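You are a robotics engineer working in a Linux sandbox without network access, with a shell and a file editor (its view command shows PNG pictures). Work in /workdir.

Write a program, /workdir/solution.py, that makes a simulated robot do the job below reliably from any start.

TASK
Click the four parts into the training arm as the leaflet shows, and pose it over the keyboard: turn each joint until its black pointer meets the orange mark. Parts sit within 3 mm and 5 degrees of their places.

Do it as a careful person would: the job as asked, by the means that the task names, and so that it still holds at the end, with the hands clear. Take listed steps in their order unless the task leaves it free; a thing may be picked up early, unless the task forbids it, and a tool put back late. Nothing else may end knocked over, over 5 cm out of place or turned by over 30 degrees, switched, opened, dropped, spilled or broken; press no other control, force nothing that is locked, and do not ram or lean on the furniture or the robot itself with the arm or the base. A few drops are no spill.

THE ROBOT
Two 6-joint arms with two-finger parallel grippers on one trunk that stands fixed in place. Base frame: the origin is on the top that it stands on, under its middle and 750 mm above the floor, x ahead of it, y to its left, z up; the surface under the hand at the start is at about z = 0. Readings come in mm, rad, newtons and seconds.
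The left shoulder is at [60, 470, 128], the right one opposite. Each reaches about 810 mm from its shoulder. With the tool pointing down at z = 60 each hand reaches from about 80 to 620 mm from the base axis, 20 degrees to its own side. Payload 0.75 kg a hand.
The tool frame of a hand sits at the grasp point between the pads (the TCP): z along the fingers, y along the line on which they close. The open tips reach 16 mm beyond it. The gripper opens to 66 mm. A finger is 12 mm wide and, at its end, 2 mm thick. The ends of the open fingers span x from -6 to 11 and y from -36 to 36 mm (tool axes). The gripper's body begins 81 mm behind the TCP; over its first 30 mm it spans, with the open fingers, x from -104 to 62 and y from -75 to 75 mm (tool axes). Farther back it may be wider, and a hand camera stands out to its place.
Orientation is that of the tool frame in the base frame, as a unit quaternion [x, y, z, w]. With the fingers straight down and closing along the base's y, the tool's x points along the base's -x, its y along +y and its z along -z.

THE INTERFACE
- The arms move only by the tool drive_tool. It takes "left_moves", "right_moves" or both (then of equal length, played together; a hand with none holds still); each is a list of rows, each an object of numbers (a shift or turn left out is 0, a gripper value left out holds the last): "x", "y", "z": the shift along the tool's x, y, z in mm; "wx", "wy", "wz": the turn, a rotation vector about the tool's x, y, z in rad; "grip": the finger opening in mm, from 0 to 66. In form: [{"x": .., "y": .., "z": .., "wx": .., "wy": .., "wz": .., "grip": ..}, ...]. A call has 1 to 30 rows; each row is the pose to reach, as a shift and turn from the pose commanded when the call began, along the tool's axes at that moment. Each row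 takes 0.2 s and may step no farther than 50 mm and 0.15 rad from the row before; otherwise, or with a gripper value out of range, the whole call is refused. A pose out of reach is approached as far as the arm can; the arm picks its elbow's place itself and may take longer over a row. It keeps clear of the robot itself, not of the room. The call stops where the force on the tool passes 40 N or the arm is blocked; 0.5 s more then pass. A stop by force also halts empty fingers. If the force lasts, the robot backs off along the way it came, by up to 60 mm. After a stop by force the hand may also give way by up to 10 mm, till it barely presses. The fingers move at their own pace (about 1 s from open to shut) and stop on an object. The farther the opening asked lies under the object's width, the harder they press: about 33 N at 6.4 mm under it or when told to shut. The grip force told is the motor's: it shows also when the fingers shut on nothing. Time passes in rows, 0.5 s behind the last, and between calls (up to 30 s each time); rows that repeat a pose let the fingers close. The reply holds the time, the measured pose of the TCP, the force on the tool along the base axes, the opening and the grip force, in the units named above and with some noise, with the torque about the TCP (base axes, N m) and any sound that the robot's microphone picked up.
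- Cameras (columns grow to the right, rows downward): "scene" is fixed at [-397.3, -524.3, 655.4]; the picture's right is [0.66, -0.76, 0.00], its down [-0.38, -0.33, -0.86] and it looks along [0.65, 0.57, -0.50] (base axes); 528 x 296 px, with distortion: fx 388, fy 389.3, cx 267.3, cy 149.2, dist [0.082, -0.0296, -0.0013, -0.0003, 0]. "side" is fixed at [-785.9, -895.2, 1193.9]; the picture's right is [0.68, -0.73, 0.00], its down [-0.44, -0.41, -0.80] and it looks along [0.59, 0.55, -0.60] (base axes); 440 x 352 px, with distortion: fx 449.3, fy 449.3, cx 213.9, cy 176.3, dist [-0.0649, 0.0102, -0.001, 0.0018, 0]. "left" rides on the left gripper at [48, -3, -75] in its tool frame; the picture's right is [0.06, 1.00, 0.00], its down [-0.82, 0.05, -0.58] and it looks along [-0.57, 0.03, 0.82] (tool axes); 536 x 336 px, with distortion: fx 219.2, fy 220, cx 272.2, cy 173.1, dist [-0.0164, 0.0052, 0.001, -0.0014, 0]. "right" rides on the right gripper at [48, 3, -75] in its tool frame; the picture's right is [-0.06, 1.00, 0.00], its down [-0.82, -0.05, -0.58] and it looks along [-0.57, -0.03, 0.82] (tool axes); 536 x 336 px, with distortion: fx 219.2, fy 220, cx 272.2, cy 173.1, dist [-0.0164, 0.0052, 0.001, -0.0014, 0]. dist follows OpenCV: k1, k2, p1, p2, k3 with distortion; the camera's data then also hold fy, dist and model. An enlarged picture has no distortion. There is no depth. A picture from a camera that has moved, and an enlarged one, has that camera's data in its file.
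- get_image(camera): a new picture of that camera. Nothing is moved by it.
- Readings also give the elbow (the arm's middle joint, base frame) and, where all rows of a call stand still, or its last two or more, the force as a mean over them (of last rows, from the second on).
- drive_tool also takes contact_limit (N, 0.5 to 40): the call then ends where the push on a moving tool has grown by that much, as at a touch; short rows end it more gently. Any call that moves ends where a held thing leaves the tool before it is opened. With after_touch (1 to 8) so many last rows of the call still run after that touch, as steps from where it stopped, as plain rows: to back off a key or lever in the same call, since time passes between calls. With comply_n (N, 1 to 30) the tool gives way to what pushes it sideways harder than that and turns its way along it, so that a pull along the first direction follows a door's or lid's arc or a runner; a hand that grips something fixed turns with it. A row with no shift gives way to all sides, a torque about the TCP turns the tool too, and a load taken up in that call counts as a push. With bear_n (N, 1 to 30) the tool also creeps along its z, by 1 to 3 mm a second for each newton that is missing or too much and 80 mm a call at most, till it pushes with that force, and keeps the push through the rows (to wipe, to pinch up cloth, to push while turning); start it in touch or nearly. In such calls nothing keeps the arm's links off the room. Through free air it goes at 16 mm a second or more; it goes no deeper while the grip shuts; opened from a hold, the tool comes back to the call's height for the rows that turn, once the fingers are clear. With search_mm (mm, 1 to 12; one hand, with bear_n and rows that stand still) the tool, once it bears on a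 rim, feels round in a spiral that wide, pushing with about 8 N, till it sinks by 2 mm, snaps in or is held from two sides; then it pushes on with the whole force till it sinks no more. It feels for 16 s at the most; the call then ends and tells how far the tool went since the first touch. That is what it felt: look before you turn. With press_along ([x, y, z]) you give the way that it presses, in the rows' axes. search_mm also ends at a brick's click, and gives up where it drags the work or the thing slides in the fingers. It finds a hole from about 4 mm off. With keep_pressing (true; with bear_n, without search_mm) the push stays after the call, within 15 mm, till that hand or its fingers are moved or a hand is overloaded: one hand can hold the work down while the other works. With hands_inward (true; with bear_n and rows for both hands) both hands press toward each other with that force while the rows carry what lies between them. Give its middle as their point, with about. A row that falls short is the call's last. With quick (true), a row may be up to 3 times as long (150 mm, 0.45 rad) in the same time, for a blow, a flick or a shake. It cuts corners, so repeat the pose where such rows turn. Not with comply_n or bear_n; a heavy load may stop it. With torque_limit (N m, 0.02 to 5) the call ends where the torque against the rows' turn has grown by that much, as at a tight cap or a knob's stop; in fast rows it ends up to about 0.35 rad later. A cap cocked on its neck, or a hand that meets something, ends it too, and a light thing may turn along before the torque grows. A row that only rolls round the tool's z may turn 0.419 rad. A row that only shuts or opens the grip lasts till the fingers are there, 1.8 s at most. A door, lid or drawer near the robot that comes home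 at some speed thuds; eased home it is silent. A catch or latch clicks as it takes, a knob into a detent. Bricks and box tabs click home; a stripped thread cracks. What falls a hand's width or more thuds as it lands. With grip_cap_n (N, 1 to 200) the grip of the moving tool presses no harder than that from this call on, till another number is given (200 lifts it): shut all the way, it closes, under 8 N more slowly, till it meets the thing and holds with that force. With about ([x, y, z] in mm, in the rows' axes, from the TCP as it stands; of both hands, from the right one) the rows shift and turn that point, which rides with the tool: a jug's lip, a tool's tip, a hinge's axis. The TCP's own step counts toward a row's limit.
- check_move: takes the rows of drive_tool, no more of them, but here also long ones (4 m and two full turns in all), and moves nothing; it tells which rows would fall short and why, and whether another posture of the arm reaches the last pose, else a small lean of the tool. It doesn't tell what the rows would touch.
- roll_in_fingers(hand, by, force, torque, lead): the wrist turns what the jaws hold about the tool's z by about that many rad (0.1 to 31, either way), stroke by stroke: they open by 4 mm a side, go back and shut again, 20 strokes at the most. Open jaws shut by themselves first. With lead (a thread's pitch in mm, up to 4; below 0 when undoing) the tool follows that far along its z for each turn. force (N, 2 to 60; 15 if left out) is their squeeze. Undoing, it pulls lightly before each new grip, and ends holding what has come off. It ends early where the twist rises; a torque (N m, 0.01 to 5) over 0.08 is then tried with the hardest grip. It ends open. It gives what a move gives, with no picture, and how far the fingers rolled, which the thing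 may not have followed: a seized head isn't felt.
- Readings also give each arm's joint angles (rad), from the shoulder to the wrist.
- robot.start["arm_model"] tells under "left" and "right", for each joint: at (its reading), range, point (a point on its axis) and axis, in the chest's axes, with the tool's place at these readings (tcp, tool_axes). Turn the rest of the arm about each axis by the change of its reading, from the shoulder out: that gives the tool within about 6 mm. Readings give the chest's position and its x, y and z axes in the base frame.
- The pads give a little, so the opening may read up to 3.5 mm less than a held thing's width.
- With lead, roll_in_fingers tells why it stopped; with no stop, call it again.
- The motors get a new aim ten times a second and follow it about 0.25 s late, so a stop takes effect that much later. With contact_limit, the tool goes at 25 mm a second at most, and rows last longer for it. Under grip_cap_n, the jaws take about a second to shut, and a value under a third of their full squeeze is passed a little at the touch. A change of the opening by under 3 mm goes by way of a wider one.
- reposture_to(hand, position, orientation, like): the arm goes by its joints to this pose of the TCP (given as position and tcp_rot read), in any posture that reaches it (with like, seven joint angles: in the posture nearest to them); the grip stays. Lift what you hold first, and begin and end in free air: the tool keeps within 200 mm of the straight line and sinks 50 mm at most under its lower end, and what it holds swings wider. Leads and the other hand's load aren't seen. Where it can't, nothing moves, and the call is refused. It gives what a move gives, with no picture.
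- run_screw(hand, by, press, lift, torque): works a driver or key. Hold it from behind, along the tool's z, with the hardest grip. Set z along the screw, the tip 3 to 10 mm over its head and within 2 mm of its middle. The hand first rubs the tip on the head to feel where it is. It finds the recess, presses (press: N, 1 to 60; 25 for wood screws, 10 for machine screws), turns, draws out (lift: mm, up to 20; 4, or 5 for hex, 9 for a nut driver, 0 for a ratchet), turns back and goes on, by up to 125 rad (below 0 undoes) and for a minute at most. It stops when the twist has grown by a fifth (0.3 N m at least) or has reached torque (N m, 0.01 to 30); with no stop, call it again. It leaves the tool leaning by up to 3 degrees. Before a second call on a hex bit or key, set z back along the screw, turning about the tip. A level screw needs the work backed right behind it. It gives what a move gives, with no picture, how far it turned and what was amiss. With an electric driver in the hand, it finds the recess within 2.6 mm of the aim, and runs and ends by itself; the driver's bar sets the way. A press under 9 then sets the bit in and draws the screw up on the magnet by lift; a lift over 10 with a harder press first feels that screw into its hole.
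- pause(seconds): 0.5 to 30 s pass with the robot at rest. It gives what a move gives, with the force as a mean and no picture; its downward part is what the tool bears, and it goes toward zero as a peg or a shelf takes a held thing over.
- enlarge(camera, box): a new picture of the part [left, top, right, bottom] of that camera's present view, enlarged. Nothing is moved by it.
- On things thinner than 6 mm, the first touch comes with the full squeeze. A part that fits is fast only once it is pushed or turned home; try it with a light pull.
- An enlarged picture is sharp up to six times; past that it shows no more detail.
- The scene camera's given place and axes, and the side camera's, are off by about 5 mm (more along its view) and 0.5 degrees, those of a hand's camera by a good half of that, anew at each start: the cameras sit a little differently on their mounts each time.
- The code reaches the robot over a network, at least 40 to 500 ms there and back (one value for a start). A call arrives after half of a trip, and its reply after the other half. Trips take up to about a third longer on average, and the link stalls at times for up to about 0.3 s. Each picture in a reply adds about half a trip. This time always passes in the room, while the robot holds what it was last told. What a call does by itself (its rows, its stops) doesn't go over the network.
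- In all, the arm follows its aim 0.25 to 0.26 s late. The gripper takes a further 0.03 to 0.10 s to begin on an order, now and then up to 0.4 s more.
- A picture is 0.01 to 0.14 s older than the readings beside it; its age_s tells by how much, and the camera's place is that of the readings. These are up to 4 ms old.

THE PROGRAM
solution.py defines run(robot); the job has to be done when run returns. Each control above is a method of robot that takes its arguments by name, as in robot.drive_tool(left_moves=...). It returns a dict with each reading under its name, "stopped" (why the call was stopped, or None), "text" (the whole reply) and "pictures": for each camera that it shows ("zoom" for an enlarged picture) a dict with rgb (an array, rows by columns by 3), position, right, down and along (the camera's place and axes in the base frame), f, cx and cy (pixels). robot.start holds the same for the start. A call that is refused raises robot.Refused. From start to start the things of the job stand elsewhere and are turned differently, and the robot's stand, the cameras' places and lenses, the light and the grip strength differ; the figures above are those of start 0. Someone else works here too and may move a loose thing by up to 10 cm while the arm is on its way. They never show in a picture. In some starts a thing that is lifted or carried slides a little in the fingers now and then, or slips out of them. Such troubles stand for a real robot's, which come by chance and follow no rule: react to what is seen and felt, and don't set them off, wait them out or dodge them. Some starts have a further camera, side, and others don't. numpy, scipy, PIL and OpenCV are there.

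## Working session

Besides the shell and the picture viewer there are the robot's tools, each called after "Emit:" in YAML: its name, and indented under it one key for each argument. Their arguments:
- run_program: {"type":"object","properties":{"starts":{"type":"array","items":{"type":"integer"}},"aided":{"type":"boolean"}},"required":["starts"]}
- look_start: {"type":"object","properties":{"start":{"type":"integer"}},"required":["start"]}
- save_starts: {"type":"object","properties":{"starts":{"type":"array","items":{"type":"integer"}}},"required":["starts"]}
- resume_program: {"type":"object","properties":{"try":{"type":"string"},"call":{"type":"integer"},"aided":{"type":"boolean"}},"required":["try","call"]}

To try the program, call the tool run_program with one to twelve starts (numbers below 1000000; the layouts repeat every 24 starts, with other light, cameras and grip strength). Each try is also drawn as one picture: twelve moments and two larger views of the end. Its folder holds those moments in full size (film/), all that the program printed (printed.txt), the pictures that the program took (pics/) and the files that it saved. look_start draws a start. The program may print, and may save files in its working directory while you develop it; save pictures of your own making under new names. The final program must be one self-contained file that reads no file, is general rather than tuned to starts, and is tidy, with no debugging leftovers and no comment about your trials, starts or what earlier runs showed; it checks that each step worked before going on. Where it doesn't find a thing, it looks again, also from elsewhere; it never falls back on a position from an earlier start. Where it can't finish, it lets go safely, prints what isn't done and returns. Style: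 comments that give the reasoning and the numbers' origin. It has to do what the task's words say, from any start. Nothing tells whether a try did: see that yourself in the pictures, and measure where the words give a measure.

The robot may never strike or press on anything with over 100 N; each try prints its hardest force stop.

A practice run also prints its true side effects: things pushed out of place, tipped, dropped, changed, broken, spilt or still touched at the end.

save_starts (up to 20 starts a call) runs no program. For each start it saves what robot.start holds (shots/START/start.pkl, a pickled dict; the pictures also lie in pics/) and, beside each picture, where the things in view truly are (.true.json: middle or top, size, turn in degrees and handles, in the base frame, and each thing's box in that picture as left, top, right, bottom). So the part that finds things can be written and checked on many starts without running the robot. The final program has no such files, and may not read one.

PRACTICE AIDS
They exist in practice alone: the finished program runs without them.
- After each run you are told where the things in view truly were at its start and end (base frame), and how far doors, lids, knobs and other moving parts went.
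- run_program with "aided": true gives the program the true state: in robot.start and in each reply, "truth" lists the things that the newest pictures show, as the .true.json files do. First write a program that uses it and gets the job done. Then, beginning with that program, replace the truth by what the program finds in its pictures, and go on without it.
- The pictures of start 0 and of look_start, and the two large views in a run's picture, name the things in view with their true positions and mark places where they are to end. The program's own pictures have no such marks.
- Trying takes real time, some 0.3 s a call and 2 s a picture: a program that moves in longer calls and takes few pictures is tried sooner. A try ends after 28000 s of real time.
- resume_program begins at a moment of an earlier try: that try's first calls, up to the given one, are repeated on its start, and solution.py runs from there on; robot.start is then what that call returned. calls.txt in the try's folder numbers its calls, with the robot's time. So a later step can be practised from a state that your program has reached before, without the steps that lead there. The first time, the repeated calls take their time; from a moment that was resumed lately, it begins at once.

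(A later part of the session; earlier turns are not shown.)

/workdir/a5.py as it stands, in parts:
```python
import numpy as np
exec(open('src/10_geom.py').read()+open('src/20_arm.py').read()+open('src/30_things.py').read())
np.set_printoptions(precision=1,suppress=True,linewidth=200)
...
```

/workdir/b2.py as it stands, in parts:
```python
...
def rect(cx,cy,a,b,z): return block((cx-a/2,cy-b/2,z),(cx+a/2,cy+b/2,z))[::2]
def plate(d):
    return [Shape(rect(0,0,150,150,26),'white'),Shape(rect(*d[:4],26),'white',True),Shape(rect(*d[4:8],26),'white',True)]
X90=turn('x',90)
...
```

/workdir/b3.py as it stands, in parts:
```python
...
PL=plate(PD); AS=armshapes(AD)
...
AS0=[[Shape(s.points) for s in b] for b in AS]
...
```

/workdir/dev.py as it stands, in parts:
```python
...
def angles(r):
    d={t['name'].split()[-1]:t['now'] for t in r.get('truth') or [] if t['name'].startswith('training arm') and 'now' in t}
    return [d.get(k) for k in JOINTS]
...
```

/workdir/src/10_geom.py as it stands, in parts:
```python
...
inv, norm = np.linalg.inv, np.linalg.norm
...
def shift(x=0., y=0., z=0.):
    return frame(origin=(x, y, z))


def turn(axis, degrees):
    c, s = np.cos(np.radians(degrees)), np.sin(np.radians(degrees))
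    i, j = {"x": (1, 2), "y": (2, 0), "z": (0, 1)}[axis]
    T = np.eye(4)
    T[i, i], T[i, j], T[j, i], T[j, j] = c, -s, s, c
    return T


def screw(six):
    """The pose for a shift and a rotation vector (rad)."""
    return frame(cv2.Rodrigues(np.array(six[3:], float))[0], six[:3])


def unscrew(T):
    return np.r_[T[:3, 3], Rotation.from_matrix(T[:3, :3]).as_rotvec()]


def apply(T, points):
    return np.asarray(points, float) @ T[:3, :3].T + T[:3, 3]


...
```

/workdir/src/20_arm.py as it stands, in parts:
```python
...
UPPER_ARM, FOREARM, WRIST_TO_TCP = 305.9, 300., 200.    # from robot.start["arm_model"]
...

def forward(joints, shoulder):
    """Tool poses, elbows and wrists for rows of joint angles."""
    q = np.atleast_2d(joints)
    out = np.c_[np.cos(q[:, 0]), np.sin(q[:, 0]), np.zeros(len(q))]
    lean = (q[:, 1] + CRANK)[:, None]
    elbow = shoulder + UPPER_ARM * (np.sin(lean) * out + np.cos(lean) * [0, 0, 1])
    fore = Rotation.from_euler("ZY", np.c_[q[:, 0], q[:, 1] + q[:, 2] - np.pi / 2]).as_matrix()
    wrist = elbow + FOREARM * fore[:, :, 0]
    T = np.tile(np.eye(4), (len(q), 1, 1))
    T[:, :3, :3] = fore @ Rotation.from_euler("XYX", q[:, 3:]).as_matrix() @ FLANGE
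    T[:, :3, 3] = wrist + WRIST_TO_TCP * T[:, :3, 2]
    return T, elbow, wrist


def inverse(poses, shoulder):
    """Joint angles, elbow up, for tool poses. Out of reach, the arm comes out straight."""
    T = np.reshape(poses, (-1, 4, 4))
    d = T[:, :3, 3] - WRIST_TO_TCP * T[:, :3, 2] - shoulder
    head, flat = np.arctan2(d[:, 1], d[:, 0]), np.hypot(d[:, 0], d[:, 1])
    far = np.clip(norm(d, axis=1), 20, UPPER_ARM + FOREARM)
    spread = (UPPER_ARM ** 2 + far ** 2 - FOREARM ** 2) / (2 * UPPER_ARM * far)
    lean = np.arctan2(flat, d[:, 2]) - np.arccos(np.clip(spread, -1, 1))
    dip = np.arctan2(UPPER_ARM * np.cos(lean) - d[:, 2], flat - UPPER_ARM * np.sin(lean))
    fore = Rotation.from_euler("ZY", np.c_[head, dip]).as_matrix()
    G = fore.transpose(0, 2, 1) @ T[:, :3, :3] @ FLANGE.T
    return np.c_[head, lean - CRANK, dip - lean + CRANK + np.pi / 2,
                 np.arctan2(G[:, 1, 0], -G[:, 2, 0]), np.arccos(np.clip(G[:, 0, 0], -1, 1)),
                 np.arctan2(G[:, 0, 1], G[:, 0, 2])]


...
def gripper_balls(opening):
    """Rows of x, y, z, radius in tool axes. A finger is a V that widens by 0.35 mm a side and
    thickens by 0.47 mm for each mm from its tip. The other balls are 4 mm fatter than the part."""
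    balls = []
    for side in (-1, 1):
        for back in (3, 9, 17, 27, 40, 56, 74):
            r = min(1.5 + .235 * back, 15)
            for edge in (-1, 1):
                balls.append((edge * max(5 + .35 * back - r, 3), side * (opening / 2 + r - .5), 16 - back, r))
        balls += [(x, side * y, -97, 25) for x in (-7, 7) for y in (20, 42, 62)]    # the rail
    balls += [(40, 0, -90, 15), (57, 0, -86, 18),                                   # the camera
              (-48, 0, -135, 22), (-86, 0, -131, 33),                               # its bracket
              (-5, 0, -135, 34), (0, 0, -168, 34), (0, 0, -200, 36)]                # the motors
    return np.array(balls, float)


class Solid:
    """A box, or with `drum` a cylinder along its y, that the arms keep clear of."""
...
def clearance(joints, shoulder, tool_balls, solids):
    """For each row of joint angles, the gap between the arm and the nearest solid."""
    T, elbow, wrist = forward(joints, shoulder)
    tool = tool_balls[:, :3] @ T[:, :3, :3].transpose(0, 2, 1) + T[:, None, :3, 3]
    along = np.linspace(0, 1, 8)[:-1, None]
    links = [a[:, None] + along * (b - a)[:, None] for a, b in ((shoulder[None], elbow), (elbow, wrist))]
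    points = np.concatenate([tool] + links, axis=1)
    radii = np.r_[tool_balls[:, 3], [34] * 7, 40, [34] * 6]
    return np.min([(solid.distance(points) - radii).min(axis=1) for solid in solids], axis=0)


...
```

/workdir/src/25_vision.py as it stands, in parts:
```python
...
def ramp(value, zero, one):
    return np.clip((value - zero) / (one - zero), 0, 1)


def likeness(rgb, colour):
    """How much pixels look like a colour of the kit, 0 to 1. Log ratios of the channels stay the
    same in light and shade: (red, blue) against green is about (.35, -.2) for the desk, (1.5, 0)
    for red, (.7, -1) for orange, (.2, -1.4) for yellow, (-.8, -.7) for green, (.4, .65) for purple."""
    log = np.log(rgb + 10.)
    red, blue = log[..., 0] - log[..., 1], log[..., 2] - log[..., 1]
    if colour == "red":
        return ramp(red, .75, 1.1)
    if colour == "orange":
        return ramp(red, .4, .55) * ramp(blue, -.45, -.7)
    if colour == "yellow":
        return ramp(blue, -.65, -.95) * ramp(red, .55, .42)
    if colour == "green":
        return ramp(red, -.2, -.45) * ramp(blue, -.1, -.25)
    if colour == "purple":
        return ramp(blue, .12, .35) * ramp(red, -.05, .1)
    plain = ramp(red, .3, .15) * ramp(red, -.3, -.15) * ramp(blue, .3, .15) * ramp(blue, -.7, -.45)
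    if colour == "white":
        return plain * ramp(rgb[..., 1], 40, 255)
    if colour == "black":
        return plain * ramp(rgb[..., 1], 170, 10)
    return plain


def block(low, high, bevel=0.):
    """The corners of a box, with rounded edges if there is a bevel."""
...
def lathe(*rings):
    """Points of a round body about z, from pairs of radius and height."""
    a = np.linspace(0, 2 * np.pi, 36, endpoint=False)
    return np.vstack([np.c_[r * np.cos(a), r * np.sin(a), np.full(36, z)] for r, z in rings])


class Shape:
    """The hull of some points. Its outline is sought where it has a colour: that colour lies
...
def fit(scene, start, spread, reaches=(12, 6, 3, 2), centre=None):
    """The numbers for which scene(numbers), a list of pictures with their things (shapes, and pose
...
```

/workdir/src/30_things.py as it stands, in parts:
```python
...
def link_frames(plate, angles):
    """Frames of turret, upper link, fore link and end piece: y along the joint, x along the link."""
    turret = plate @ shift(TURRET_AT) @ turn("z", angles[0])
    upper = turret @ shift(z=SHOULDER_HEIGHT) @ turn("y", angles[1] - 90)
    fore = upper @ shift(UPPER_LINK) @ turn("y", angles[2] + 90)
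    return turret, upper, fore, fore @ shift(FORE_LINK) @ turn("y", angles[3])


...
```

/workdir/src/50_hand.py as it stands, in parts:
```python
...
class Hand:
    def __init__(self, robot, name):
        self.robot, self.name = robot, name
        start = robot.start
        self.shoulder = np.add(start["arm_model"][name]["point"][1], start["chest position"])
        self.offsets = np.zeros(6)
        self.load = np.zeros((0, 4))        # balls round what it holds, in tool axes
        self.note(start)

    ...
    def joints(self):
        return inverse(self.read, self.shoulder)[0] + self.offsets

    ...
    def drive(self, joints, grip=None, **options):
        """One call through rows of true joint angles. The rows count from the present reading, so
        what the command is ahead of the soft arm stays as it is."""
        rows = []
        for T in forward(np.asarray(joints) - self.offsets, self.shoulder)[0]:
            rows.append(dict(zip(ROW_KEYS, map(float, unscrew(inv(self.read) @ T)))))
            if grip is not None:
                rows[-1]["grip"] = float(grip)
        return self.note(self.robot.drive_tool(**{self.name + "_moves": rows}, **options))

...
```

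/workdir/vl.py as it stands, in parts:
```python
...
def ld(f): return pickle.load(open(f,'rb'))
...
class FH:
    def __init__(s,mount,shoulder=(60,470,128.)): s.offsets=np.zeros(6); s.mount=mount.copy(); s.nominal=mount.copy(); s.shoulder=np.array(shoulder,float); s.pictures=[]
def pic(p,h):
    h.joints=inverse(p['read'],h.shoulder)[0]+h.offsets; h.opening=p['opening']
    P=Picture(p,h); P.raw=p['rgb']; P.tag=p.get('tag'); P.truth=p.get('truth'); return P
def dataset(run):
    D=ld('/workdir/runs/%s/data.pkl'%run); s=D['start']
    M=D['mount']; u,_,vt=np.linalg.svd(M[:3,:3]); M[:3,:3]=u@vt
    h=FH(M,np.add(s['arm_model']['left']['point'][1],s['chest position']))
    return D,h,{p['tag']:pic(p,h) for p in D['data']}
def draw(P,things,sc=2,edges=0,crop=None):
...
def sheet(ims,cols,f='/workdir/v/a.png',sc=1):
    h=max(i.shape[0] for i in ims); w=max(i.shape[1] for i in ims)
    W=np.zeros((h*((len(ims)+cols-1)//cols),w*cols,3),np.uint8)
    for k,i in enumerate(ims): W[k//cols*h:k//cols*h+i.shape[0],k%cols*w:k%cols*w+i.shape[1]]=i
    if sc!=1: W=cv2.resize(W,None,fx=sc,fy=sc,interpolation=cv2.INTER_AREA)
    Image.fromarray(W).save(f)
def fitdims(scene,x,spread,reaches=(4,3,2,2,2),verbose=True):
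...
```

```bash
cd /workdir && cat > b6.py <<'EOF'
from b3 import *
import b3
cal=ld('cal.pkl')
def fingers(o,colour='black'):
    def sec(L): return [(-2.6-.16*L,0,16-L),(7.6+.31*L,0,16-L),(-2.6-.2*L,1+.45*L,16-L),(7.6+.2*L,1+.45*L,16-L)]
    return [Shape([(x,s*(o/2+.3+y),z) for x,y,z in sec(a)+sec(b)],c) for s in (-1,1) for a,b,c in ((0,36,colour),(30,70,None))]
meas=[]
for run in cal:
    D,h,P=dataset(run); x,a=cal[run]
    FP=[P[t] for t in ('f20','f45','f66','p0','p1','p2','p5')]; FF=[fingers(p.opening) for p in FP]
    m,sh=fit(lambda m:[(p,[(f,inv(h.nominal@screw(m)))]) for p,f in zip(FP,FF)],np.zeros(6),[4,4,4,.005,.005,.005],(30,20,12,6,3,2,2))
    print(run,m[:3],np.degrees(m[3:]),sh)
    h.offsets=x[:6]; h.mount=h.nominal@screw(x[6:12]); W=shift(*x[12:14])@turn('z',x[14]); F=link_frames(np.eye(4),a)
    rows=[]
    for t in ['p%d'%k for k in range(8)]+['s0']:
        p=P[t]; T0=inv(p.camera)@W; f=fingers(p.opening,None)
        sc=lambda d:[(p,[(PL,T0@screw(d)),(f,inv(h.nominal@screw(m)))]+[(s,T0@screw(d)@k) for s,k in zip(AS,F) ][:1]+[(s,T0@screw(d)@k) for s,k in zip(AS0,F) ][1:])]
        d,sh=fit(sc,np.zeros(6),[10,10,10,.05,.05,.05],(6,3,2,2))
        rows.append((p.readings,T0@screw(d))); print('  ',t,'%.2f'%sh,d[:3],np.degrees(d[3:]))
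    meas.append((rows,h.nominal,m,h.shoulder,D['y0']))
pickle.dump(meas,open('meas.pkl','wb'))
EOF
python b6.py
cat > b7.py <<'EOF'
from vl import *
meas=ld('meas.pkl')
def torques(q,S):
    T,e,w=forward(q,S); T,e,w=T[0],e[0],w[0]
    y=np.array([-np.sin(q[0]),np.cos(q[0]),0]); f=(w-e)/300; z=T[:3,2]; k=np.cross(f,z); k/=norm(k)
    ms=[(.8,(S+e)/2),(.9,e+.55*(w-e)),(1.,w+z*85+T[:3,0]*-8)]
    g=np.array([0,0,-9.81e-3])
    t=lambda a,p,i:sum(np.cross(c-p,m*g)@a for m,c in ms[i:])
    return np.array([0,t(y,S,0),t(y,e,1),t(f,w,2),t(k,w,2),t(z,w,2)])
TQ=[[torques(q,m[3]) for q,_ in m[0]] for m in meas]
print(np.array(TQ[0]))
def run(name,n,extra,prior,mprior=.5):
    def res(x,show=False):
        r=[]; pr=[]
        for k,(rows,N,m,S,y0) in enumerate(meas):
            p=x[n+15*k:n+15*k+15]; W=shift(170+p[12],y0+p[13])@turn('z',p[14]); M=N@screw(p[6:12])
            for (q,T),tq in zip(rows,TQ[k]):
                d=unscrew(inv(T)@inv(forward(q+p[:6]+extra(x[:n],q,tq),S)[0][0]@M)@W)
                r.append(np.r_[d[:3],np.degrees(d[3:])])
            pr+=[p[:6]/.04,(p[6:9]-m[:3])/mprior,(p[9:12]-m[3:])/.004]
            if show: print('   ',np.degrees(p[:6]),p[6:9]-m[:3],np.degrees(p[9:12]-m[3:]),p[12:])
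        r=np.array(r)
        if show: print(name,x[:n],'rms',np.sqrt((r**2).mean(0)))
        return np.r_[(r/[.5,.5,.5,.15,.15,.15]).ravel(),np.concatenate(pr),x[:n]/prior]
    s=least_squares(res,np.zeros(n+60),x_scale='jac'); res(s.x,True); print('cost',s.cost)
run('offsets',0,lambda p,q,t:0,1)
run('offsets, free mount',0,lambda p,q,t:0,1,10)
run('sag',5,lambda p,q,t:np.r_[0,p]*t*1e-3,100)
run('sag+lash',10,lambda p,q,t:np.r_[0,p[:5]]*t*1e-3+np.r_[0,p[5:]]*np.tanh(t/.05)*1e-3,100)
run('gain',6,lambda p,q,t:p*q*1e-3,100)
EOF
python b7.py
```

```text
020_start0 [ 3.63 -1.75 -1.5 ] [-0.04  0.05  0.02] 0.8383714
   p0 0.86 [-0.07 -0.13 -0.29] [-0.26  0.25  0.01]
   p1 0.83 [-0.48 -0.24  0.29] [-0.13  0.4   0.01]
   p2 0.75 [ 0.11 -0.23  1.14] [-0.14  0.12 -0.1 ]
   p3 0.75 [-0.36 -0.29 -0.04] [-0.14  0.52  0.05]
   p4 0.68 [0.89 4.06 2.88] [ 0.85 -0.74 -0.43]
   p5 0.82 [ 0.32 -0.53 -0.92] [-0.55  0.15 -0.02]
   p6 0.84 [-0.47 -0.07 -0.03] [-0.05  0.52  0.03]
   p7 0.70 [-0.34 -0.11 -0.42] [-0.18  0.44 -0.13]
   s0 0.95 [-1.84 -0.38 -0.8 ] [-0.88  0.18  0.16]
020_start9 [-0.01  3.1   4.24] [-0.18  0.24 -0.37] 0.8443533
   p0 0.86 [ 0.1   0.01 -0.11] [ 0.22  0.05 -0.08]
   p1 0.82 [ 0.01  0.22 -0.17] [-0.1   0.11  0.09]
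   p2 0.73 [ 0.53 -0.33  0.24] [-0.36 -0.46  0.01]
   p3 0.76 [ 0.36 -0.01  0.12] [-0.1  -0.3  -0.05]
   p4 0.71 [1.06 4.14 5.28] [ 1.05 -0.71 -0.05]
   p5 0.84 [-1.12  2.    2.46] [0.6  0.63 0.33]
   p6 0.81 [-0.29 -0.03  0.12] [-0.08  0.09  0.1 ]
   p7 0.68 [0.79 0.32 0.89] [ 0.07 -0.15 -0.08]
   s0 0.91 [-0.32 -0.01 -0.35] [-0.2  -0.51  0.11]
020_start14 [ 1.   -0.77 -4.93] [-0.06 -0.11 -0.19] 0.79432404
   p0 0.88 [ 0.6   0.13 -0.48] [-0.01 -0.43 -0.09]
   p1 0.84 [ 0.04  0.2  -0.38] [-0.05 -0.35  0.01]
   p2 0.80 [ 0.48 -0.5   0.7 ] [-0.27 -0.64  0.  ]
   p3 0.76 [ 0.66  0.08 -0.03] [-0.12 -0.25  0.06]
   p4 0.69 [1.67 4.32 5.17] [ 0.8  -0.93 -0.  ]
   p5 0.79 [-0.98  1.48  1.9 ] [-0.07  0.25  0.16]
   p6 0.84 [ 0.45 -0.05  0.33] [-0.12 -0.47 -0.1 ]
   p7 0.76 [0.52 0.23 0.53] [ 0.01 -0.04  0.07]
   s0 0.95 [ 1.58 -0.29  0.45] [-1.38 -0.62  0.23]
020_start21 [-0.99  0.5   1.84] [-0.02 -0.   -0.12] 0.8876061
   p0 0.87 [ 0.15 -0.17 -0.28] [ 0.22 -0.12 -0.  ]
   p1 0.86 [0.06 0.21 0.19] [ 0.08 -0.15  0.01]
   p2 0.80 [ 0.75 -0.06  0.74] [-0.15 -0.89 -0.05]
   p3 0.77 [ 0.62 -0.38  0.6 ] [-0.04 -0.43  0.06]
   p4 0.73 [1.47 3.17 4.21] [ 1.06 -1.14  0.01]
   p5 0.82 [-0.86  2.17  2.07] [0.72 0.34 0.3 ]
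   p6 0.88 [-0.13 -0.1   0.28] [ 0.   -0.15 -0.03]
   p7 0.70 [0.67 0.56 0.76] [ 0.44 -0.27 -0.02]
   s0 0.92 [ 1.52 -0.56 -0.06] [-0.47 -0.77  0.13]
[[ 0.    3.48  4.38 -0.24  0.   -0.  ]
 [ 0.    6.    4.12 -0.26 -0.27  0.  ]
 [ 0.    7.35  4.04  0.09 -0.36  0.  ]
 [ 0.    5.51  4.19  0.22 -0.2   0.  ]
 [ 0.    3.63  4.29  0.36 -0.1   0.  ]
 [ 0.    1.02  4.63 -0.28  0.24 -0.  ]
 [ 0.    5.5   3.78 -0.41 -0.37  0.  ]
 [ 0.    5.55  3.65  0.43 -0.42  0.  ]
 [ 0.    2.61  4.11  0.06  0.05  0.  ]]
    [ 0.    0.15  0.25 -0.68  0.58 -0.3 ] [ 0.19 -0.66 -1.85] [0.01 0.12 0.06] [-4.93 -0.24 -0.46]
    [ 0.    0.17 -0.34  2.19  0.77 -1.92] [ 0.21 -0.39 -1.46] [ 0.28 -0.05 -0.1 ] [1.26 3.45 0.53]
    [-0.    0.19 -0.28  3.49  0.29  1.38] [-0.34 -0.36 -1.16] [0.17 0.12 0.19] [5.44 6.   1.06]
    [ 0.   -0.06 -0.29 -0.18 -2.5   3.82] [-0.28 -0.73 -1.3 ] [ 0.06 -0.03  0.07] [10.5   0.06  0.09]
offsets [] rms [0.63 1.18 1.47 0.43 0.39 0.15]
cost 602.7271699134905
    [ 0.   -0.01  0.62 -0.66  0.38 -0.27] [ 0.39 -0.48 -3.1 ] [-0.06  0.09  0.06] [-5.1   0.43 -0.51]
    [-0.   -0.03  0.14  2.22  0.49 -1.86] [ 0.55  0.23 -3.09] [ 0.24 -0.1  -0.09] [1.04 4.23 0.42]
    [ 0.    0.1  -0.06  3.49  0.18  1.39] [-0.64 -0.26 -1.92] [0.13 0.19 0.15] [5.29 6.4  1.11]
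    [-0.   -0.17 -0.11 -0.17 -2.57  3.8 ] [-0.58 -1.02 -1.98] [-0.    0.02  0.06] [10.31  0.51  0.16]
offsets, free mount [] rms [0.59 1.25 1.39 0.44 0.39 0.12]
cost 569.4386750276436
    [ 0.    0.67 -0.06 -0.68  0.51 -0.26] [ 0.29 -0.67 -1.82] [0.02 0.1  0.03] [-4.45 -1.38 -0.5 ]
    [-0.    0.6  -0.6   2.18  0.7  -1.9 ] [ 0.34 -0.45 -1.37] [ 0.31 -0.07 -0.14] [1.7  2.55 0.5 ]
    [-0.    0.72 -0.6   3.48  0.23  1.44] [-0.21 -0.38 -1.11] [0.19 0.11 0.15] [5.92 4.85 1.01]
    [ 0.    0.47 -0.62 -0.19 -2.56  3.86] [-0.19 -0.74 -1.26] [ 0.07 -0.05  0.04] [10.98 -1.12  0.05]
sag [-1.12  0.5  -5.18 -5.36 -2.64] rms [0.59 1.15 1.5  0.43 0.38 0.14]
cost 585.0168524885702
    [-0.    0.5   0.37 -0.67  0.49 -0.25] [ 0.26 -0.46 -1.61] [-0.18  0.09  0.02] [-4.25 -1.2  -0.49]
    [ 0.    0.37 -0.09  2.18  0.69 -1.91] [ 0.24 -0.25 -1.35] [ 0.12 -0.07 -0.12] [1.58 3.13 0.53]
    [-0.    0.55 -0.18  3.49  0.21  1.44] [-0.22 -0.19 -0.89] [-0.02  0.11  0.15] [6.12 5.02 1.02]
    [ 0.    0.31 -0.18 -0.18 -2.6   3.87] [-0.17 -0.48 -1.07] [-0.14 -0.05  0.05] [11.18 -0.95  0.06]
sag+lash [-1.14  0.81 -9.78 -7.06 -0.38  2.42 -7.9   4.14  3.04 -1.29] rms [0.64 1.02 1.5  0.41 0.4  0.14]
cost 562.7593086065172
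    [-0.    0.59 -1.73 -0.69 -1.56 -0.61] [-0.2  -0.17 -0.97] [0.01 0.15 0.15] [-5.32 -2.44 -0.46]
    [-0.    0.59 -2.41  2.19 -1.38 -2.11] [-0.01 -0.02 -0.32] [ 0.29 -0.04 -0.05] [1.27 1.46 0.44]
    [-0.    0.63 -2.27  3.47 -1.83  1.09] [-0.67  0.14 -0.24] [0.18 0.15 0.28] [4.96 3.78 1.05]
    [ 0.    0.37 -2.27 -0.18 -4.64  3.51] [-0.64 -0.23 -0.42] [ 0.06 -0.    0.17] [10.04 -2.12  0.09]
gain [ 3.68  1.37 15.38  4.86 22.64  0.48] rms [0.69 1.09 1.34 0.41 0.38 0.13]
cost 529.3768720830834
```

```bash
cd /workdir && cat > b8.py <<'EOF'
from b3 import *
from b2 import X90
def fingers(o,colour='black'):
    def sec(L): return [(-2.6-.16*L,0,16-L),(7.6+.31*L,0,16-L),(-2.6-.2*L,1+.45*L,16-L),(7.6+.2*L,1+.45*L,16-L)]
    return [Shape([(x,s*(o/2+.3+y),z) for x,y,z in sec(a)+sec(b)],c) for s in (-1,1) for a,b,c in ((0,36,colour),(30,70,None))]
cal=ld('cal.pkl'); meas=ld('meas.pkl'); V=[]
for run,(rows,N,m,S,y0) in list(zip(cal,meas))[:2]:
    D,h,P=dataset(run); x,a=cal[run]
    h.offsets=x[:6]; h.mount=h.nominal@screw(x[6:12]); W=shift(*x[12:14])@turn('z',x[14])
    for t in ['p%d'%k for k in range(8)]+['s0']: V.append((P[t],inv(P[t].camera)@W,(fingers(P[t].opening,None),inv(N@screw(m))),a))
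def model(d):
    PD=d[:8]; r,hw,tr,t0,th,e0,e1,ew,eh,tx,sz,l1,l2=d[8:21]
    dr=lambda c:[Shape(apply(shift(*c)@X90,lathe((r-1,-hw),(r,1-hw),(r,hw-1),(r-1,hw))),'purple')]
    S=AS0
    turret=[Shape(lathe((tr,t0),(tr,th-1),(tr-1,th)),'purple'),S[0][1]]+dr((0,0,sz))
    return plate(PD),[turret,S[1][:-1]+dr((l1,0,0)),S[2][:-1]+dr((l2,0,0)),S[3][:-1]+[Shape(block((e0,-ew,-eh),(e1,ew,eh),1.5),'purple')]]
cache={}
def scene(x):
    d=x[:21]; key=d.tobytes()
    if key not in cache: cache[key]=model(d)
    PLt,A=cache[key]; tx,sz,l1,l2=d[17:21]; out=[]
    for k,(p,T0,f,a) in enumerate(V):
        T=T0@screw(x[21+6*k:27+6*k]); t=T@shift(tx)@turn('z',a[0]); u=t@shift(z=sz)@turn('y',a[1]-90); fo=u@shift(l1)@turn('y',a[2]+90); e=fo@shift(l2)@turn('y',a[3])
        out.append((p,[(PLt,T),f]+list(zip(A,(t,u,fo,e)))))
    return out
x=np.r_[PD,24,15,32,26,42,38,97,14,10,22,100,130,120,np.zeros(6*len(V))]
x,sd=fitdims(scene,x,np.r_[[1]*8,[2]*13,[2,2,2,.01,.01,.01]*len(V)],(8,5,3,2,2))
for n,a,b in zip('bx by bw bl rx ry rw rl r hw tr t0 th e0 e1 ew eh tx sz l1 l2'.split(),x,sd): print(n,'%.2f±%.2f'%(a,b),end='; ')
print(); print(x[21:].reshape(-1,6)*[1,1,1,57.3,57.3,57.3])
Z=scene(x); sheet([draw(*Z[i],1.5,3) for i in (4,5,8,13)],2)
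EOF
python b8.py
```

```text
share 0.86 median 0.10
bx -50.68±0.06; by 36.44±0.08; bw 29.28±0.10; bl 51.46±0.13; rx -50.62±0.07; ry -42.47±0.08; rw 17.09±0.10; rl 31.31±0.14; r 24.13±0.06; hw 16.76±0.16; tr 33.29±0.05; t0 26.53±0.12; th 41.77±0.17; e0 40.59±0.13; e1 96.31±0.49; ew 13.00±0.20; eh 13.00±0.45; tx 22.26±0.05; sz 101.48±0.19; l1 131.61±0.24; l2 121.60±0.21; 
[[ 0.08 -0.14 -0.41 -0.17  0.18  0.03]
 [-0.21 -0.09 -0.04  0.02  0.26  0.02]
 [-0.37  0.12  0.26  0.09  0.53 -0.08]
 [-0.35 -0.31 -0.14 -0.17  0.48  0.06]
 [-0.84  0.11 -0.96 -0.31  0.37 -0.19]
 [ 0.19 -0.41 -0.67 -0.42  0.33 -0.05]
 [-0.19 -0.05 -0.15  0.01  0.42  0.07]
 [-0.44 -0.15 -0.48 -0.23  0.42 -0.09]
 [-1.85 -0.4  -1.07 -0.12  0.37  0.21]
 [ 0.35 -0.01 -0.37  0.26 -0.07 -0.01]
 [ 0.26  0.37 -0.52  0.05 -0.01  0.12]
 [ 0.09 -0.12 -0.38 -0.13 -0.13  0.04]
 [ 0.25 -0.04 -0.12 -0.14 -0.23 -0.03]
 [-0.18  0.36  0.43  0.11 -0.27 -0.06]
 [ 0.04  0.06  0.2   0.28 -0.09  0.08]
 [-0.03 -0.01 -0.04 -0.03  0.02  0.15]
 [ 0.61  0.23  0.77 -0.   -0.13 -0.05]
 [-0.45 -0.16 -1.5   0.35 -0.14  0.31]]
```

View /workdir/v/a.png

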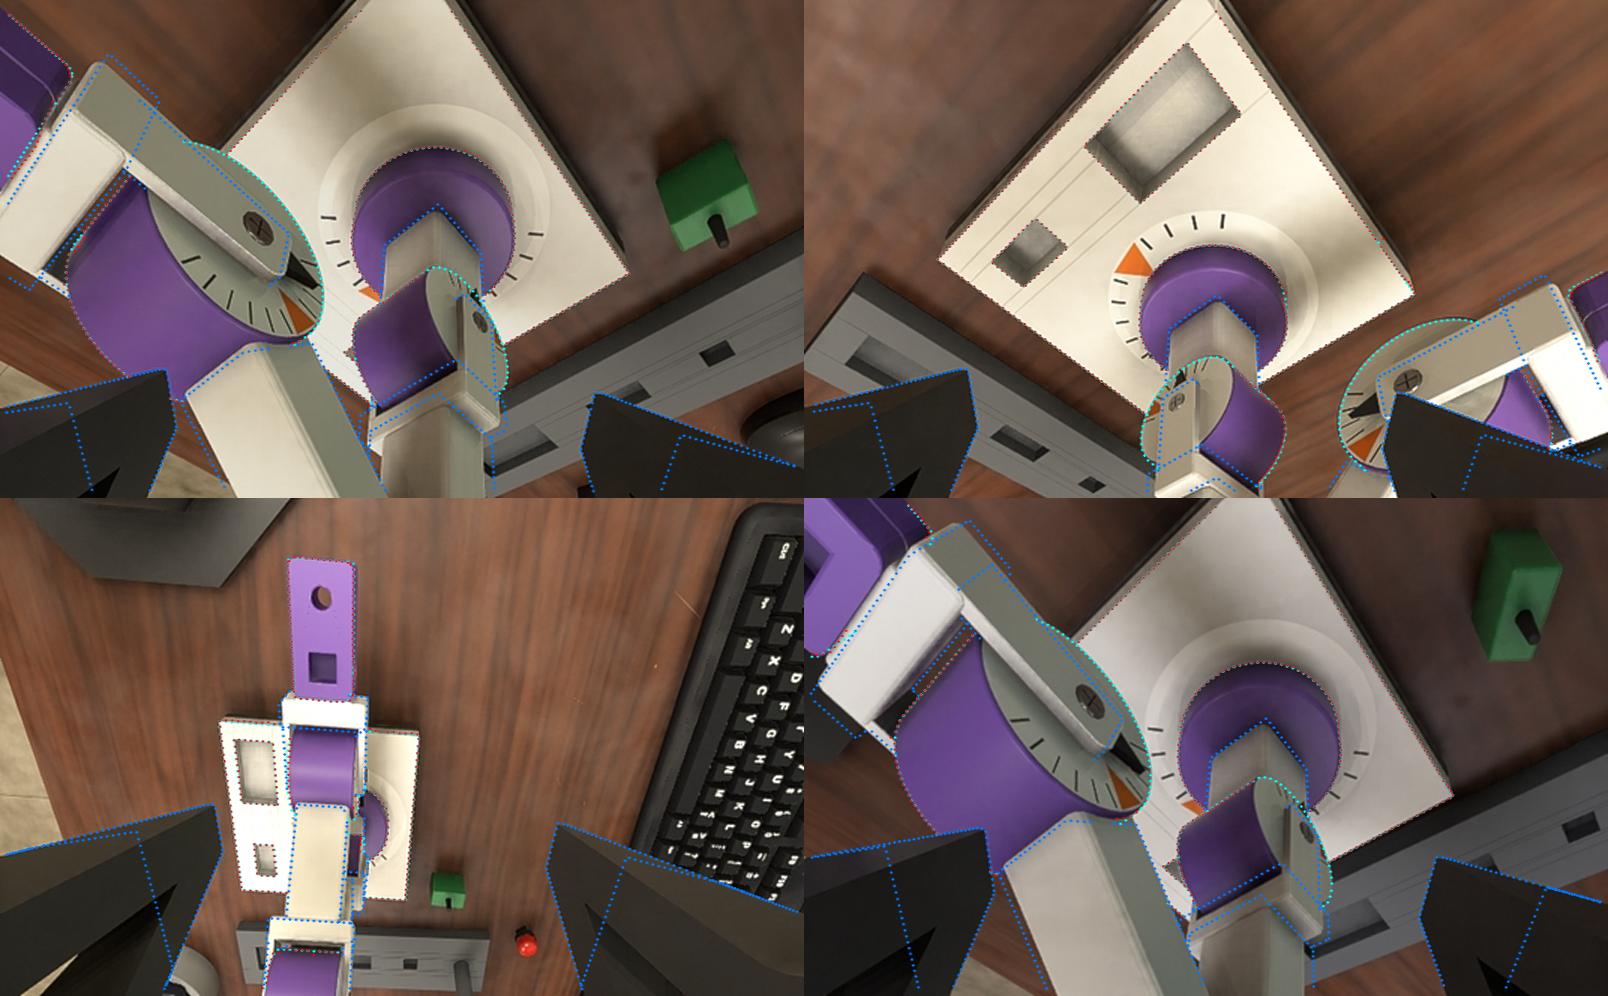

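```bash
cd /workdir && python - <<'EOF'
s=open('b8.py').read()
s=s.replace("return plate(PD),[turret","return [Shape(rect(0,0,d[21],d[22],d[23]),'white')]+plate(PD)[1:],[turret").replace("d=x[:21]","d=x[:24]").replace("21+6*k:27+6*k","24+6*k:30+6*k")
s=s.replace("x=np.r_[PD,24,15,32,26,42,38,97,14,10,22,100,130,120,np","x=np.r_[PD,24,16.5,33,26,42,40,96,13,13,22,100,130,120,148.4,148.4,26,np").replace("[2]*13,[2,2,2,.01","[2]*9,.01,.01,.01,.01,2,2,1,[3,3,3,.01").replace("l1 l2'","l1 l2 px py pz'").replace("x[21:].resh","x[24:].resh")
s=s.replace("[:2]:","[:4]:").replace("print(); print(x[24:].reshape(-1,6)*[1,1,1,57.3,57.3,57.3])","""print()
k=0
for rows,*_ in meas:
    for i in range(len(rows)): rows[i]=(rows[i][0],V[k][1]@screw(x[24+6*k:30+6*k])); k+=1
pickle.dump(meas,open('meas.pkl','wb'))""")
open('b8.py','w').write(s)
EOF
time python b8.py; python b7.py | tail -30
```

```text
share 0.86 median 0.10
bx -50.06±0.06; by 36.01±0.06; bw 28.89±0.07; bl 50.83±0.09; rx -50.01±0.06; ry -41.97±0.07; rw 16.84±0.08; rl 30.89±0.10; r 23.84±0.05; hw 16.91±0.10; tr 32.89±0.04; t0 26.62±0.10; th 41.61±0.13; e0 40.27±0.10; e1 95.83±0.31; ew 13.03±0.13; eh 12.29±0.27; tx 22.00±0.01; sz 100.00±0.01; l1 130.00±0.01; l2 120.00±0.01; px 148.29±0.11; py 148.24±0.10; pz 26.14±0.06; 
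    [ 0.   -0.11  0.79 -0.62  0.19 -0.19] [ 0.19 -0.41 -0.48] [0.03 0.09 0.03] [-4.95 -0.05 -0.52]
    [-0.    0.16 -0.15  2.12  0.59 -2.21] [-0.21 -0.06  0.05] [ 0.38 -0.07 -0.04] [1.01 2.75 0.74]
    [-0.    0.07 -0.02  3.43  0.05  1.3 ] [-0.3  -0.21  0.22] [0.21 0.08 0.14] [5.15 5.04 1.09]
    [-0.   -0.17 -0.01 -0.22 -2.72  3.61] [-0.46 -0.17  0.29] [ 0.19 -0.07  0.09] [10.11 -0.47  0.27]
offsets [] rms [0.29 0.31 0.48 0.12 0.2  0.11]
cost 92.63662932635027
    [ 0.   -0.16  0.84 -0.62  0.18 -0.2 ] [ 0.34 -0.66 -0.67] [0.   0.07 0.04] [-4.99  0.12 -0.54]
    [ 0.    0.17 -0.2   2.11  0.63 -2.24] [-0.46 -0.24  0.2 ] [ 0.37 -0.03 -0.05] [0.99 2.71 0.82]
    [ 0.    0.08 -0.14  3.42  0.15  1.26] [-0.7  -0.7   0.59] [0.2  0.15 0.12] [5.13 4.96 1.21]
    [-0.   -0.16 -0.14 -0.23 -2.6   3.55] [-1.06 -0.7   0.72] [0.19 0.03 0.06] [10.04 -0.55  0.42]
offsets, free mount [] rms [0.31 0.3  0.5  0.12 0.2  0.1 ]
cost 88.47454336940714
    [ 0.   -0.23  0.62 -0.61  0.23 -0.17] [ 0.21 -0.44 -0.36] [-0.    0.1   0.03] [-5.04  0.29 -0.53]
    [-0.    0.05 -0.32  2.13  0.62 -2.17] [-0.18 -0.06  0.13] [ 0.34 -0.07 -0.04] [0.93 3.06 0.72]
    [-0.   -0.05 -0.18  3.44  0.08  1.33] [-0.28 -0.23  0.34] [0.18 0.08 0.14] [5.07 5.38 1.08]
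    [ 0.   -0.29 -0.18 -0.21 -2.69  3.64] [-0.44 -0.19  0.41] [ 0.16 -0.07  0.09] [10.03 -0.13  0.25]
sag [0.26 0.83 3.25 2.03 1.39] rms [0.3  0.29 0.49 0.12 0.2  0.11]
cost 89.56369849954709
    [ 0.   -0.27  0.62 -0.61  0.22 -0.18] [ 0.19 -0.39 -0.32] [-0.04  0.1   0.03] [-4.99  0.3  -0.52]
    [ 0.    0.   -0.29  2.14  0.61 -2.19] [-0.22 -0.02  0.13] [ 0.31 -0.07 -0.03] [0.91 3.16 0.73]
    [ 0.   -0.09 -0.18  3.45  0.07  1.31] [-0.29 -0.18  0.38] [0.14 0.08 0.14] [5.12 5.39 1.09]
    [-0.   -0.33 -0.17 -0.2  -2.7   3.62] [-0.45 -0.13  0.43] [ 0.12 -0.07  0.09] [10.08 -0.11  0.26]
sag+lash [ 0.27  1.13  2.73  0.63  0.76  0.54 -1.26  0.62  0.81 14.92] rms [0.3  0.28 0.48 0.12 0.2  0.11]
cost 88.59299909680517
    [-0.   -0.19  1.18 -0.62  0.55 -0.13] [ 0.28 -0.51 -0.65] [0.01 0.09 0.01] [-4.79  0.38 -0.5 ]
    [-0.    0.07  0.28  2.13  0.95 -2.16] [-0.12 -0.13 -0.18] [ 0.36 -0.07 -0.05] [1.08 3.17 0.76]
    [-0.   -0.01  0.38  3.44  0.4   1.36] [-0.2  -0.3   0.04] [0.19 0.08 0.12] [5.33 5.48 1.1 ]
    [ 0.   -0.25  0.38 -0.21 -2.36  3.67] [-0.38 -0.26  0.11] [ 0.17 -0.07  0.07] [10.29 -0.03  0.28]
gain [-0.95 -1.62 -3.2  -1.94 -3.94  0.05] rms [0.29 0.32 0.48 0.12 0.2  0.1 ]
cost 88.95289376405903
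real	0m47.399s
user	0m47.216s
sys	0m0.828s
```

```bash
cd /workdir && cat > b7.py <<'EOF'
from vl import *
meas=ld('meas.pkl')
def run(name,zp,tp):
    def res(x,show=False):
        r=[]; pr=[]
        for k,(rows,N,m,S,y0) in enumerate(meas):
            p=x[18*k:18*k+18]; W=shift(170+p[12],y0+p[13],p[15])@turn('z',p[14])@turn('x',p[16])@turn('y',p[17]); M=N@screw(p[6:12])
            for (q,T) in rows:
                d=unscrew(inv(T)@inv(forward(q+p[:6],S)[0][0]@M)@W)
                r.append(np.r_[d[:3],np.degrees(d[3:])])
            pr+=[p[:6]/.04,(p[6:9]-m[:3])/.5,(p[9:12]-m[3:])/.004,p[15:]/[zp,tp,tp]]
            if show: print('   ',np.degrees(p[:6]),p[6:9]-m[:3],np.degrees(p[9:12]-m[3:]),p[12:])
        r=np.array(r)
        if show: print(name,'rms',np.sqrt((r**2).mean(0)))
        return np.r_[(r/[.3,.3,.4,.12,.12,.12]).ravel(),np.concatenate(pr)]
    s=least_squares(res,np.zeros(72),x_scale='jac'); res(s.x,True); print('cost',s.cost)
run('fixed',.001,.001); run('z',10,.001); run('z+tilt',10,3)
EOF
python b7.py
```

```text
    [ 0.   -0.13  0.82 -0.66  0.19 -0.21] [ 0.18 -0.5  -0.58] [0.03 0.08 0.03] [-5.2  -0.03 -0.51  0.   -0.    0.  ]
    [ 0.    0.17 -0.18  2.13  0.62 -2.26] [-0.3  -0.12  0.16] [ 0.38 -0.07 -0.02] [ 1.05  2.74  0.78 -0.    0.   -0.  ]
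    [ 0.    0.09 -0.05  3.44  0.07  1.27] [-0.36 -0.26  0.29] [0.21 0.08 0.16] [ 5.23  5.02  1.11  0.    0.   -0.  ]
    [ 0.   -0.17 -0.01 -0.2  -2.71  3.57] [-0.55 -0.21  0.28] [ 0.19 -0.06  0.11] [10.18 -0.37  0.3   0.    0.   -0.  ]
fixed rms [0.26 0.28 0.45 0.13 0.21 0.11]
cost 153.42620147892842
    [ 0.   -0.14  0.79 -0.66  0.21 -0.22] [ 0.16 -0.44 -0.62] [0.03 0.08 0.03] [-5.2  -0.03 -0.5   0.24 -0.    0.  ]
    [ 0.    0.17 -0.16  2.12  0.59 -2.25] [-0.29 -0.17  0.19] [ 0.39 -0.07 -0.02] [ 1.05  2.74  0.78 -0.21  0.   -0.  ]
    [ 0.    0.06 -0.17  3.44  0.2   1.23] [-0.43  0.03  0.1 ] [0.2  0.08 0.17] [ 5.22  5.05  1.15  1.16 -0.   -0.  ]
    [-0.   -0.2  -0.15 -0.2  -2.56  3.51] [-0.64  0.14  0.05] [ 0.19 -0.06  0.13] [10.18 -0.32  0.34  1.36  0.   -0.  ]
z rms [0.25 0.26 0.44 0.13 0.22 0.1 ]
cost 148.76432013664655
    [-0.    0.23  0.7  -0.82  0.22 -0.43] [-0.1  -0.21 -0.33] [0.13 0.03 0.04] [-6.14 -0.29 -0.35 -1.15  0.08  0.54]
    [-0.   -0.02 -0.13  2.16  0.61 -2.17] [-0.19 -0.36  0.06] [ 0.33 -0.05 -0.03] [ 1.29  2.76  0.72  0.46 -0.1  -0.16]
    [-0.   -0.32 -0.11  3.5   0.21  1.38] [-0.24 -0.33 -0.09] [0.1  0.1  0.15] [ 5.66  4.97  1.05  2.66 -0.24 -0.27]
    [-0.   -0.4  -0.09 -0.1  -2.58  3.68] [-0.42  0.09 -0.16] [ 0.13 -0.02  0.12] [10.83 -0.14  0.23  2.13 -0.01 -0.35]
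z+tilt rms [0.18 0.22 0.27 0.11 0.05 0.1 ]
cost 61.83322996006722
```

```bash
cd /workdir && python - <<'EOF'
s=open('src/20_arm.py').read()
s=s.replace('''def forward(joints, shoulder):
    """Tool poses, elbows and wrists for rows of joint angles."""''','''def forward(joints, shoulder):
    """Tool poses, elbows and wrists for rows of joint angles; `shoulder` is the pose of the arm's root."""''')
s=s.replace("elbow = shoulder + UPPER_ARM * (","elbow = UPPER_ARM * (")
s=s.replace("    return T, elbow, wrist\n","    return shoulder @ T, apply(shoulder, elbow), apply(shoulder, wrist)\n")
s=s.replace("""    T = np.reshape(poses, (-1, 4, 4))
    d = T[:, :3, 3] - WRIST_TO_TCP * T[:, :3, 2] - shoulder""","""    T = inv(shoulder) @ np.reshape(poses, (-1, 4, 4))
    d = T[:, :3, 3] - WRIST_TO_TCP * T[:, :3, 2]""")
s=s.replace("((shoulder[None], elbow), (elbow, wrist))","((shoulder[None, :3, 3], elbow), (elbow, wrist))")
s=s.replace("balls.append((edge * max(5 + .35 * back - r, 3), side","balls.append((2.5 + edge * max(5 + .3 * back - r, 3), side")
s=s.replace("widens by 0.35 mm a side","widens by 0.3 mm a side")
open('src/20_arm.py','w').write(s)
s=open('src/50_hand.py').read()
s=s.replace('''        self.shoulder = np.add(start["arm_model"][name]["point"][1], start["chest position"])
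        self.offsets = np.zeros(6)
''','''        self.told_shoulder = shift(*np.add(start["arm_model"][name]["point"][1], start["chest position"]))
        self.shoulder, self.offsets = self.told_shoulder, np.zeros(6)
''')
s=s.replace("inverse(self.read, self.shoulder)[0] + self.offsets","inverse(self.read, self.told_shoulder)[0] + self.offsets")
s=s.replace("forward(np.asarray(joints) - self.offsets, self.shoulder)[0]","forward(np.asarray(joints) - self.offsets, self.told_shoulder)[0]")
open('src/50_hand.py','w').write(s)
s=open('vl.py').read()
s=s.replace("s.shoulder=np.array(shoulder,float)","s.shoulder=s.told_shoulder=shift(*shoulder); s.told_mount=mount.copy()").replace("inverse(p['read'],h.shoulder)","inverse(p['read'],h.told_shoulder)")
open('vl.py','w').write(s)
EOF
cat > src/30_things.py <<'EOF'


# ---------------------------------------------------------------------------------------------
# The kit, measured in enlarged pictures. The plate's frame lies on the desk under the plate's
# middle, with x toward the keyboard; a part's frame lies under its foot.
# ---------------------------------------------------------------------------------------------

PLATE_TOP = 26.
TURRET_AT = 22.                         # the turret's axis, ahead of the plate's middle
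SHOULDER_HEIGHT, UPPER_LINK, FORE_LINK = 100., 130., 120.
END_TOP, SOCKET_AT, HOLE_AT = 12., 57., 84.     # on the end piece, from the wrist's axis
JOINTS = ("turret", "shoulder", "elbow", "wrist")


def patch(x, y, half_x, half_y, z):
    return block((x - half_x, y - half_y, z), (x + half_x, y + half_y, z))[::2]


def finger_shapes(opening, colour=None):
    """The outline of the last 36 mm is sought; the rest only hides things."""
    def section(side, back):
        inner, outer = side * (opening / 2 + .3), side * (opening / 2 + 1.3 + .45 * back)
        return [(x, y, 16 - back) for x, y in ((-2.6 - .16 * back, inner), (7.6 + .31 * back, inner),
                                               (-2.6 - .2 * back, outer), (7.6 + .2 * back, outer))]
    return [Shape(section(side, a) + section(side, b), tint)
            for side in (-1, 1) for a, b, tint in ((0, 36, colour), (30, 85, None))]


def link_shapes(x, half):
    """A fork, a beam and the drum of the next joint."""
    drum = apply(shift(x) @ turn("x", 90), lathe((22.9, -17), (23.9, -16), (23.9, 16), (22.9, 17)))
    return FORK + [Shape(block((38, -half, -half), (x - 20, half, half))), Shape(drum, "purple")]


FORK = [Shape(block((-9, y - 1.5, -9), (30, y + 1.5, 9))) for y in (-19.5, 19.5)] + \
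       [Shape(block((28, -21, -13), (40, 21, 13)))]
PLATE = [Shape(patch(0, 0, 74.15, 74.15, PLATE_TOP), "white"),
         Shape(patch(-50, 36, 14.45, 25.45, PLATE_TOP), "white", hole=True),
         Shape(patch(-50, -42, 8.45, 15.45, PLATE_TOP), "white", hole=True)]
END_PIECE = FORK + [Shape(block((40, -13, -END_TOP), (96, 13, END_TOP), 1.5), "purple"),
                    Shape(patch(SOCKET_AT, 0, 6.5, 6.5, END_TOP), "bright", hole=True),
                    Shape(apply(shift(HOLE_AT), lathe((4.5, END_TOP))), "bright", hole=True)]
LINKS = [[Shape(lathe((32.9, 26.6), (32.9, 40.6), (31.9, 41.6)), "purple"), Shape(block((-14, -14, 42), (14, 14, 80))),
          Shape(apply(shift(z=SHOULDER_HEIGHT), link_shapes(0, 1)[-1].points), "purple")],
         link_shapes(UPPER_LINK, 14), link_shapes(FORE_LINK, 12), END_PIECE]


def link_frames(plate, angles):
    """Frames of turret, upper link, fore link and end piece: y along the joint, x along the link."""
    turret = plate @ shift(TURRET_AT) @ turn("z", angles[0])
    upper = turret @ shift(z=SHOULDER_HEIGHT) @ turn("y", angles[1] - 90)
    fore = upper @ shift(UPPER_LINK) @ turn("y", angles[2] + 90)
    return turret, upper, fore, fore @ shift(FORE_LINK) @ turn("y", angles[3])


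def training_arm_solids(plate, angles):
    turret, upper, fore, end = link_frames(plate, angles)
    solids = [Solid("plate", plate, (-75, -75, 0), (75, 75, PLATE_TOP)),
              Solid("turret", turret @ turn("x", 90), (-33, 26, -33), (33, 42, 33), drum=True),
              Solid("turret", turret, (-15, -15, 40), (15, 15, 80))]
    for name, link, length, half in (("upper link", upper, 110, 14), ("fore link", fore, 100, 12),
                                     ("end piece", end, 97, 12)):
        solids += [Solid(name, link, (-24, -22, -24), (24, 22, 24), drum=True),
                   Solid(name, link, (0, -22, -half - 1), (40, 22, half + 1)),
                   Solid(name, link, (40, -half - 1, -half), (length, half + 1, half))]
    return solids


def furniture_solids(plate):
    """Room left for what else is on this bench, from the plate, and for the robot's own mast."""
    base = np.eye(4)
    return [Solid("desk", base, (-900, -1500, -100), (1500, 1500, 0)),
            Solid("keyboard", plate, (275, -240, 0), (440, 240, 34)),
            Solid("monitor", plate, (400, -260, 0), (600, 260, 520)),
            Solid("computer", plate, (195, -490, 0), (600, -360, 350)),
            Solid("mouse", plate @ shift(125, -265) @ turn("z", -8), (-58, -32, 0), (58, 32, 39)),
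            Solid("leaflet", plate @ shift(95, -495, 115) @ turn("y", -54), (-145, -185, -8), (145, 185, 22)),
            Solid("leaflet", plate, (95, -680, 0), (185, -313, 115)),
            Solid("fans", plate, (130, 300, 0), (300, 450, 130)),
            Solid("mast", base @ turn("x", 90), (-50, 0, -50), (50, 110, 50), drum=True),
            Solid("mast", base @ turn("y", -14), (-28, -28, 100), (28, 50, 700))]
EOF
python - <<'EOF'
s=open('/workdir/src/25_vision.py').read()
s=s.replace('''    if colour == "red":''','''    if colour == "bright":
        return ramp(log[..., 2], 2.3, 5.6)
    if colour == "red":''')
open('/workdir/src/25_vision.py','w').write(s)
EOF
cat > c1.py <<'EOF'
from vl import *
SP=np.r_[3,.006,.006,[.035]*5,3,3,3,.004,.004,.004,50,50,10,[3]*4]
def setcal(h,x):
    h.shoulder=h.told_shoulder@screw([0,0,x[0],x[1],x[2],0]); h.offsets=np.r_[0,x[3:8]]; h.mount=h.told_mount@screw(x[8:14])
    return shift(*x[14:16])@turn('z',x[16])
def calib(h,pics,x,reaches):
    FG=[finger_shapes(p.opening,'black') for p in pics]
    def scene(x):
        W=setcal(h,x); F=link_frames(W,x[17:]); out=[]
        for P,fg in zip(pics,FG):
            C=inv(P.camera); out.append((P,[(PLATE,C@W),(fg,inv(h.mount))]+[(s,C@f) for s,f in zip(LINKS,F)]))
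        return out
    x,sh=fit(scene,x,SP,reaches,np.r_[np.zeros(14),x[14:]]); scene(x); return x,sh,scene
if __name__=='__main__':
  import time
  cal=ld('cal.pkl'); out={}
  for run in cal:
    D,h,P=dataset(run); x0,a=cal[run]
    x=np.r_[0,0,0,x0[1:],a]
    t0=time.time(); x,sh,scene=calib(h,[P[t] for t in 'p0 p1 p2 p3 p4 p5 p6 p7 s0'.split()],x,(20,12,6,3,2,2))
    print(run,'%.2f %.1fs'%(sh,time.time()-t0),x[0],np.degrees(x[1:8]),x[8:11],np.degrees(x[11:14]),x[14:]); out[run]=x
  pickle.dump(out,open('cal2.pkl','wb'))
EOF
python c1.py
```

```text
020_start0 0.86 2.3s -0.5332340886413367 [-0.05 -0.61  0.27  0.59 -0.81  0.32 -0.48] [ 3.55 -1.29 -1.5 ] [0.25 0.08 0.03] [165.2  209.6   -0.26  90.01  -0.21  44.92 -44.39]
020_start9 0.86 2.2s 0.07231030411502795 [ 0.16  0.2  -0.03 -0.19  2.19  0.67 -2.13] [0.26 3.77 4.48] [ 0.34  0.1  -0.42] [170.94 263.09   0.61  90.34   2.1   44.84 -39.21]
020_start14 0.83 2.3s -1.4891266770580296 [ 0.21  0.18 -0.27 -0.14  3.51  0.24  1.46] [ 0.68 -0.38 -4.87] [ 0.18  0.05 -0.16] [175.21 215.46   1.04  90.42  -0.2   45.04 -43.6 ]
020_start21 0.87 2.3s -0.5441396090553778 [-0.11  0.38 -0.25 -0.05 -0.04 -2.65  3.88] [-0.94  0.89  1.89] [ 0.24 -0.03 -0.1 ] [180.25 209.85   0.04  90.16  -0.19  44.89 -44.98]
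```

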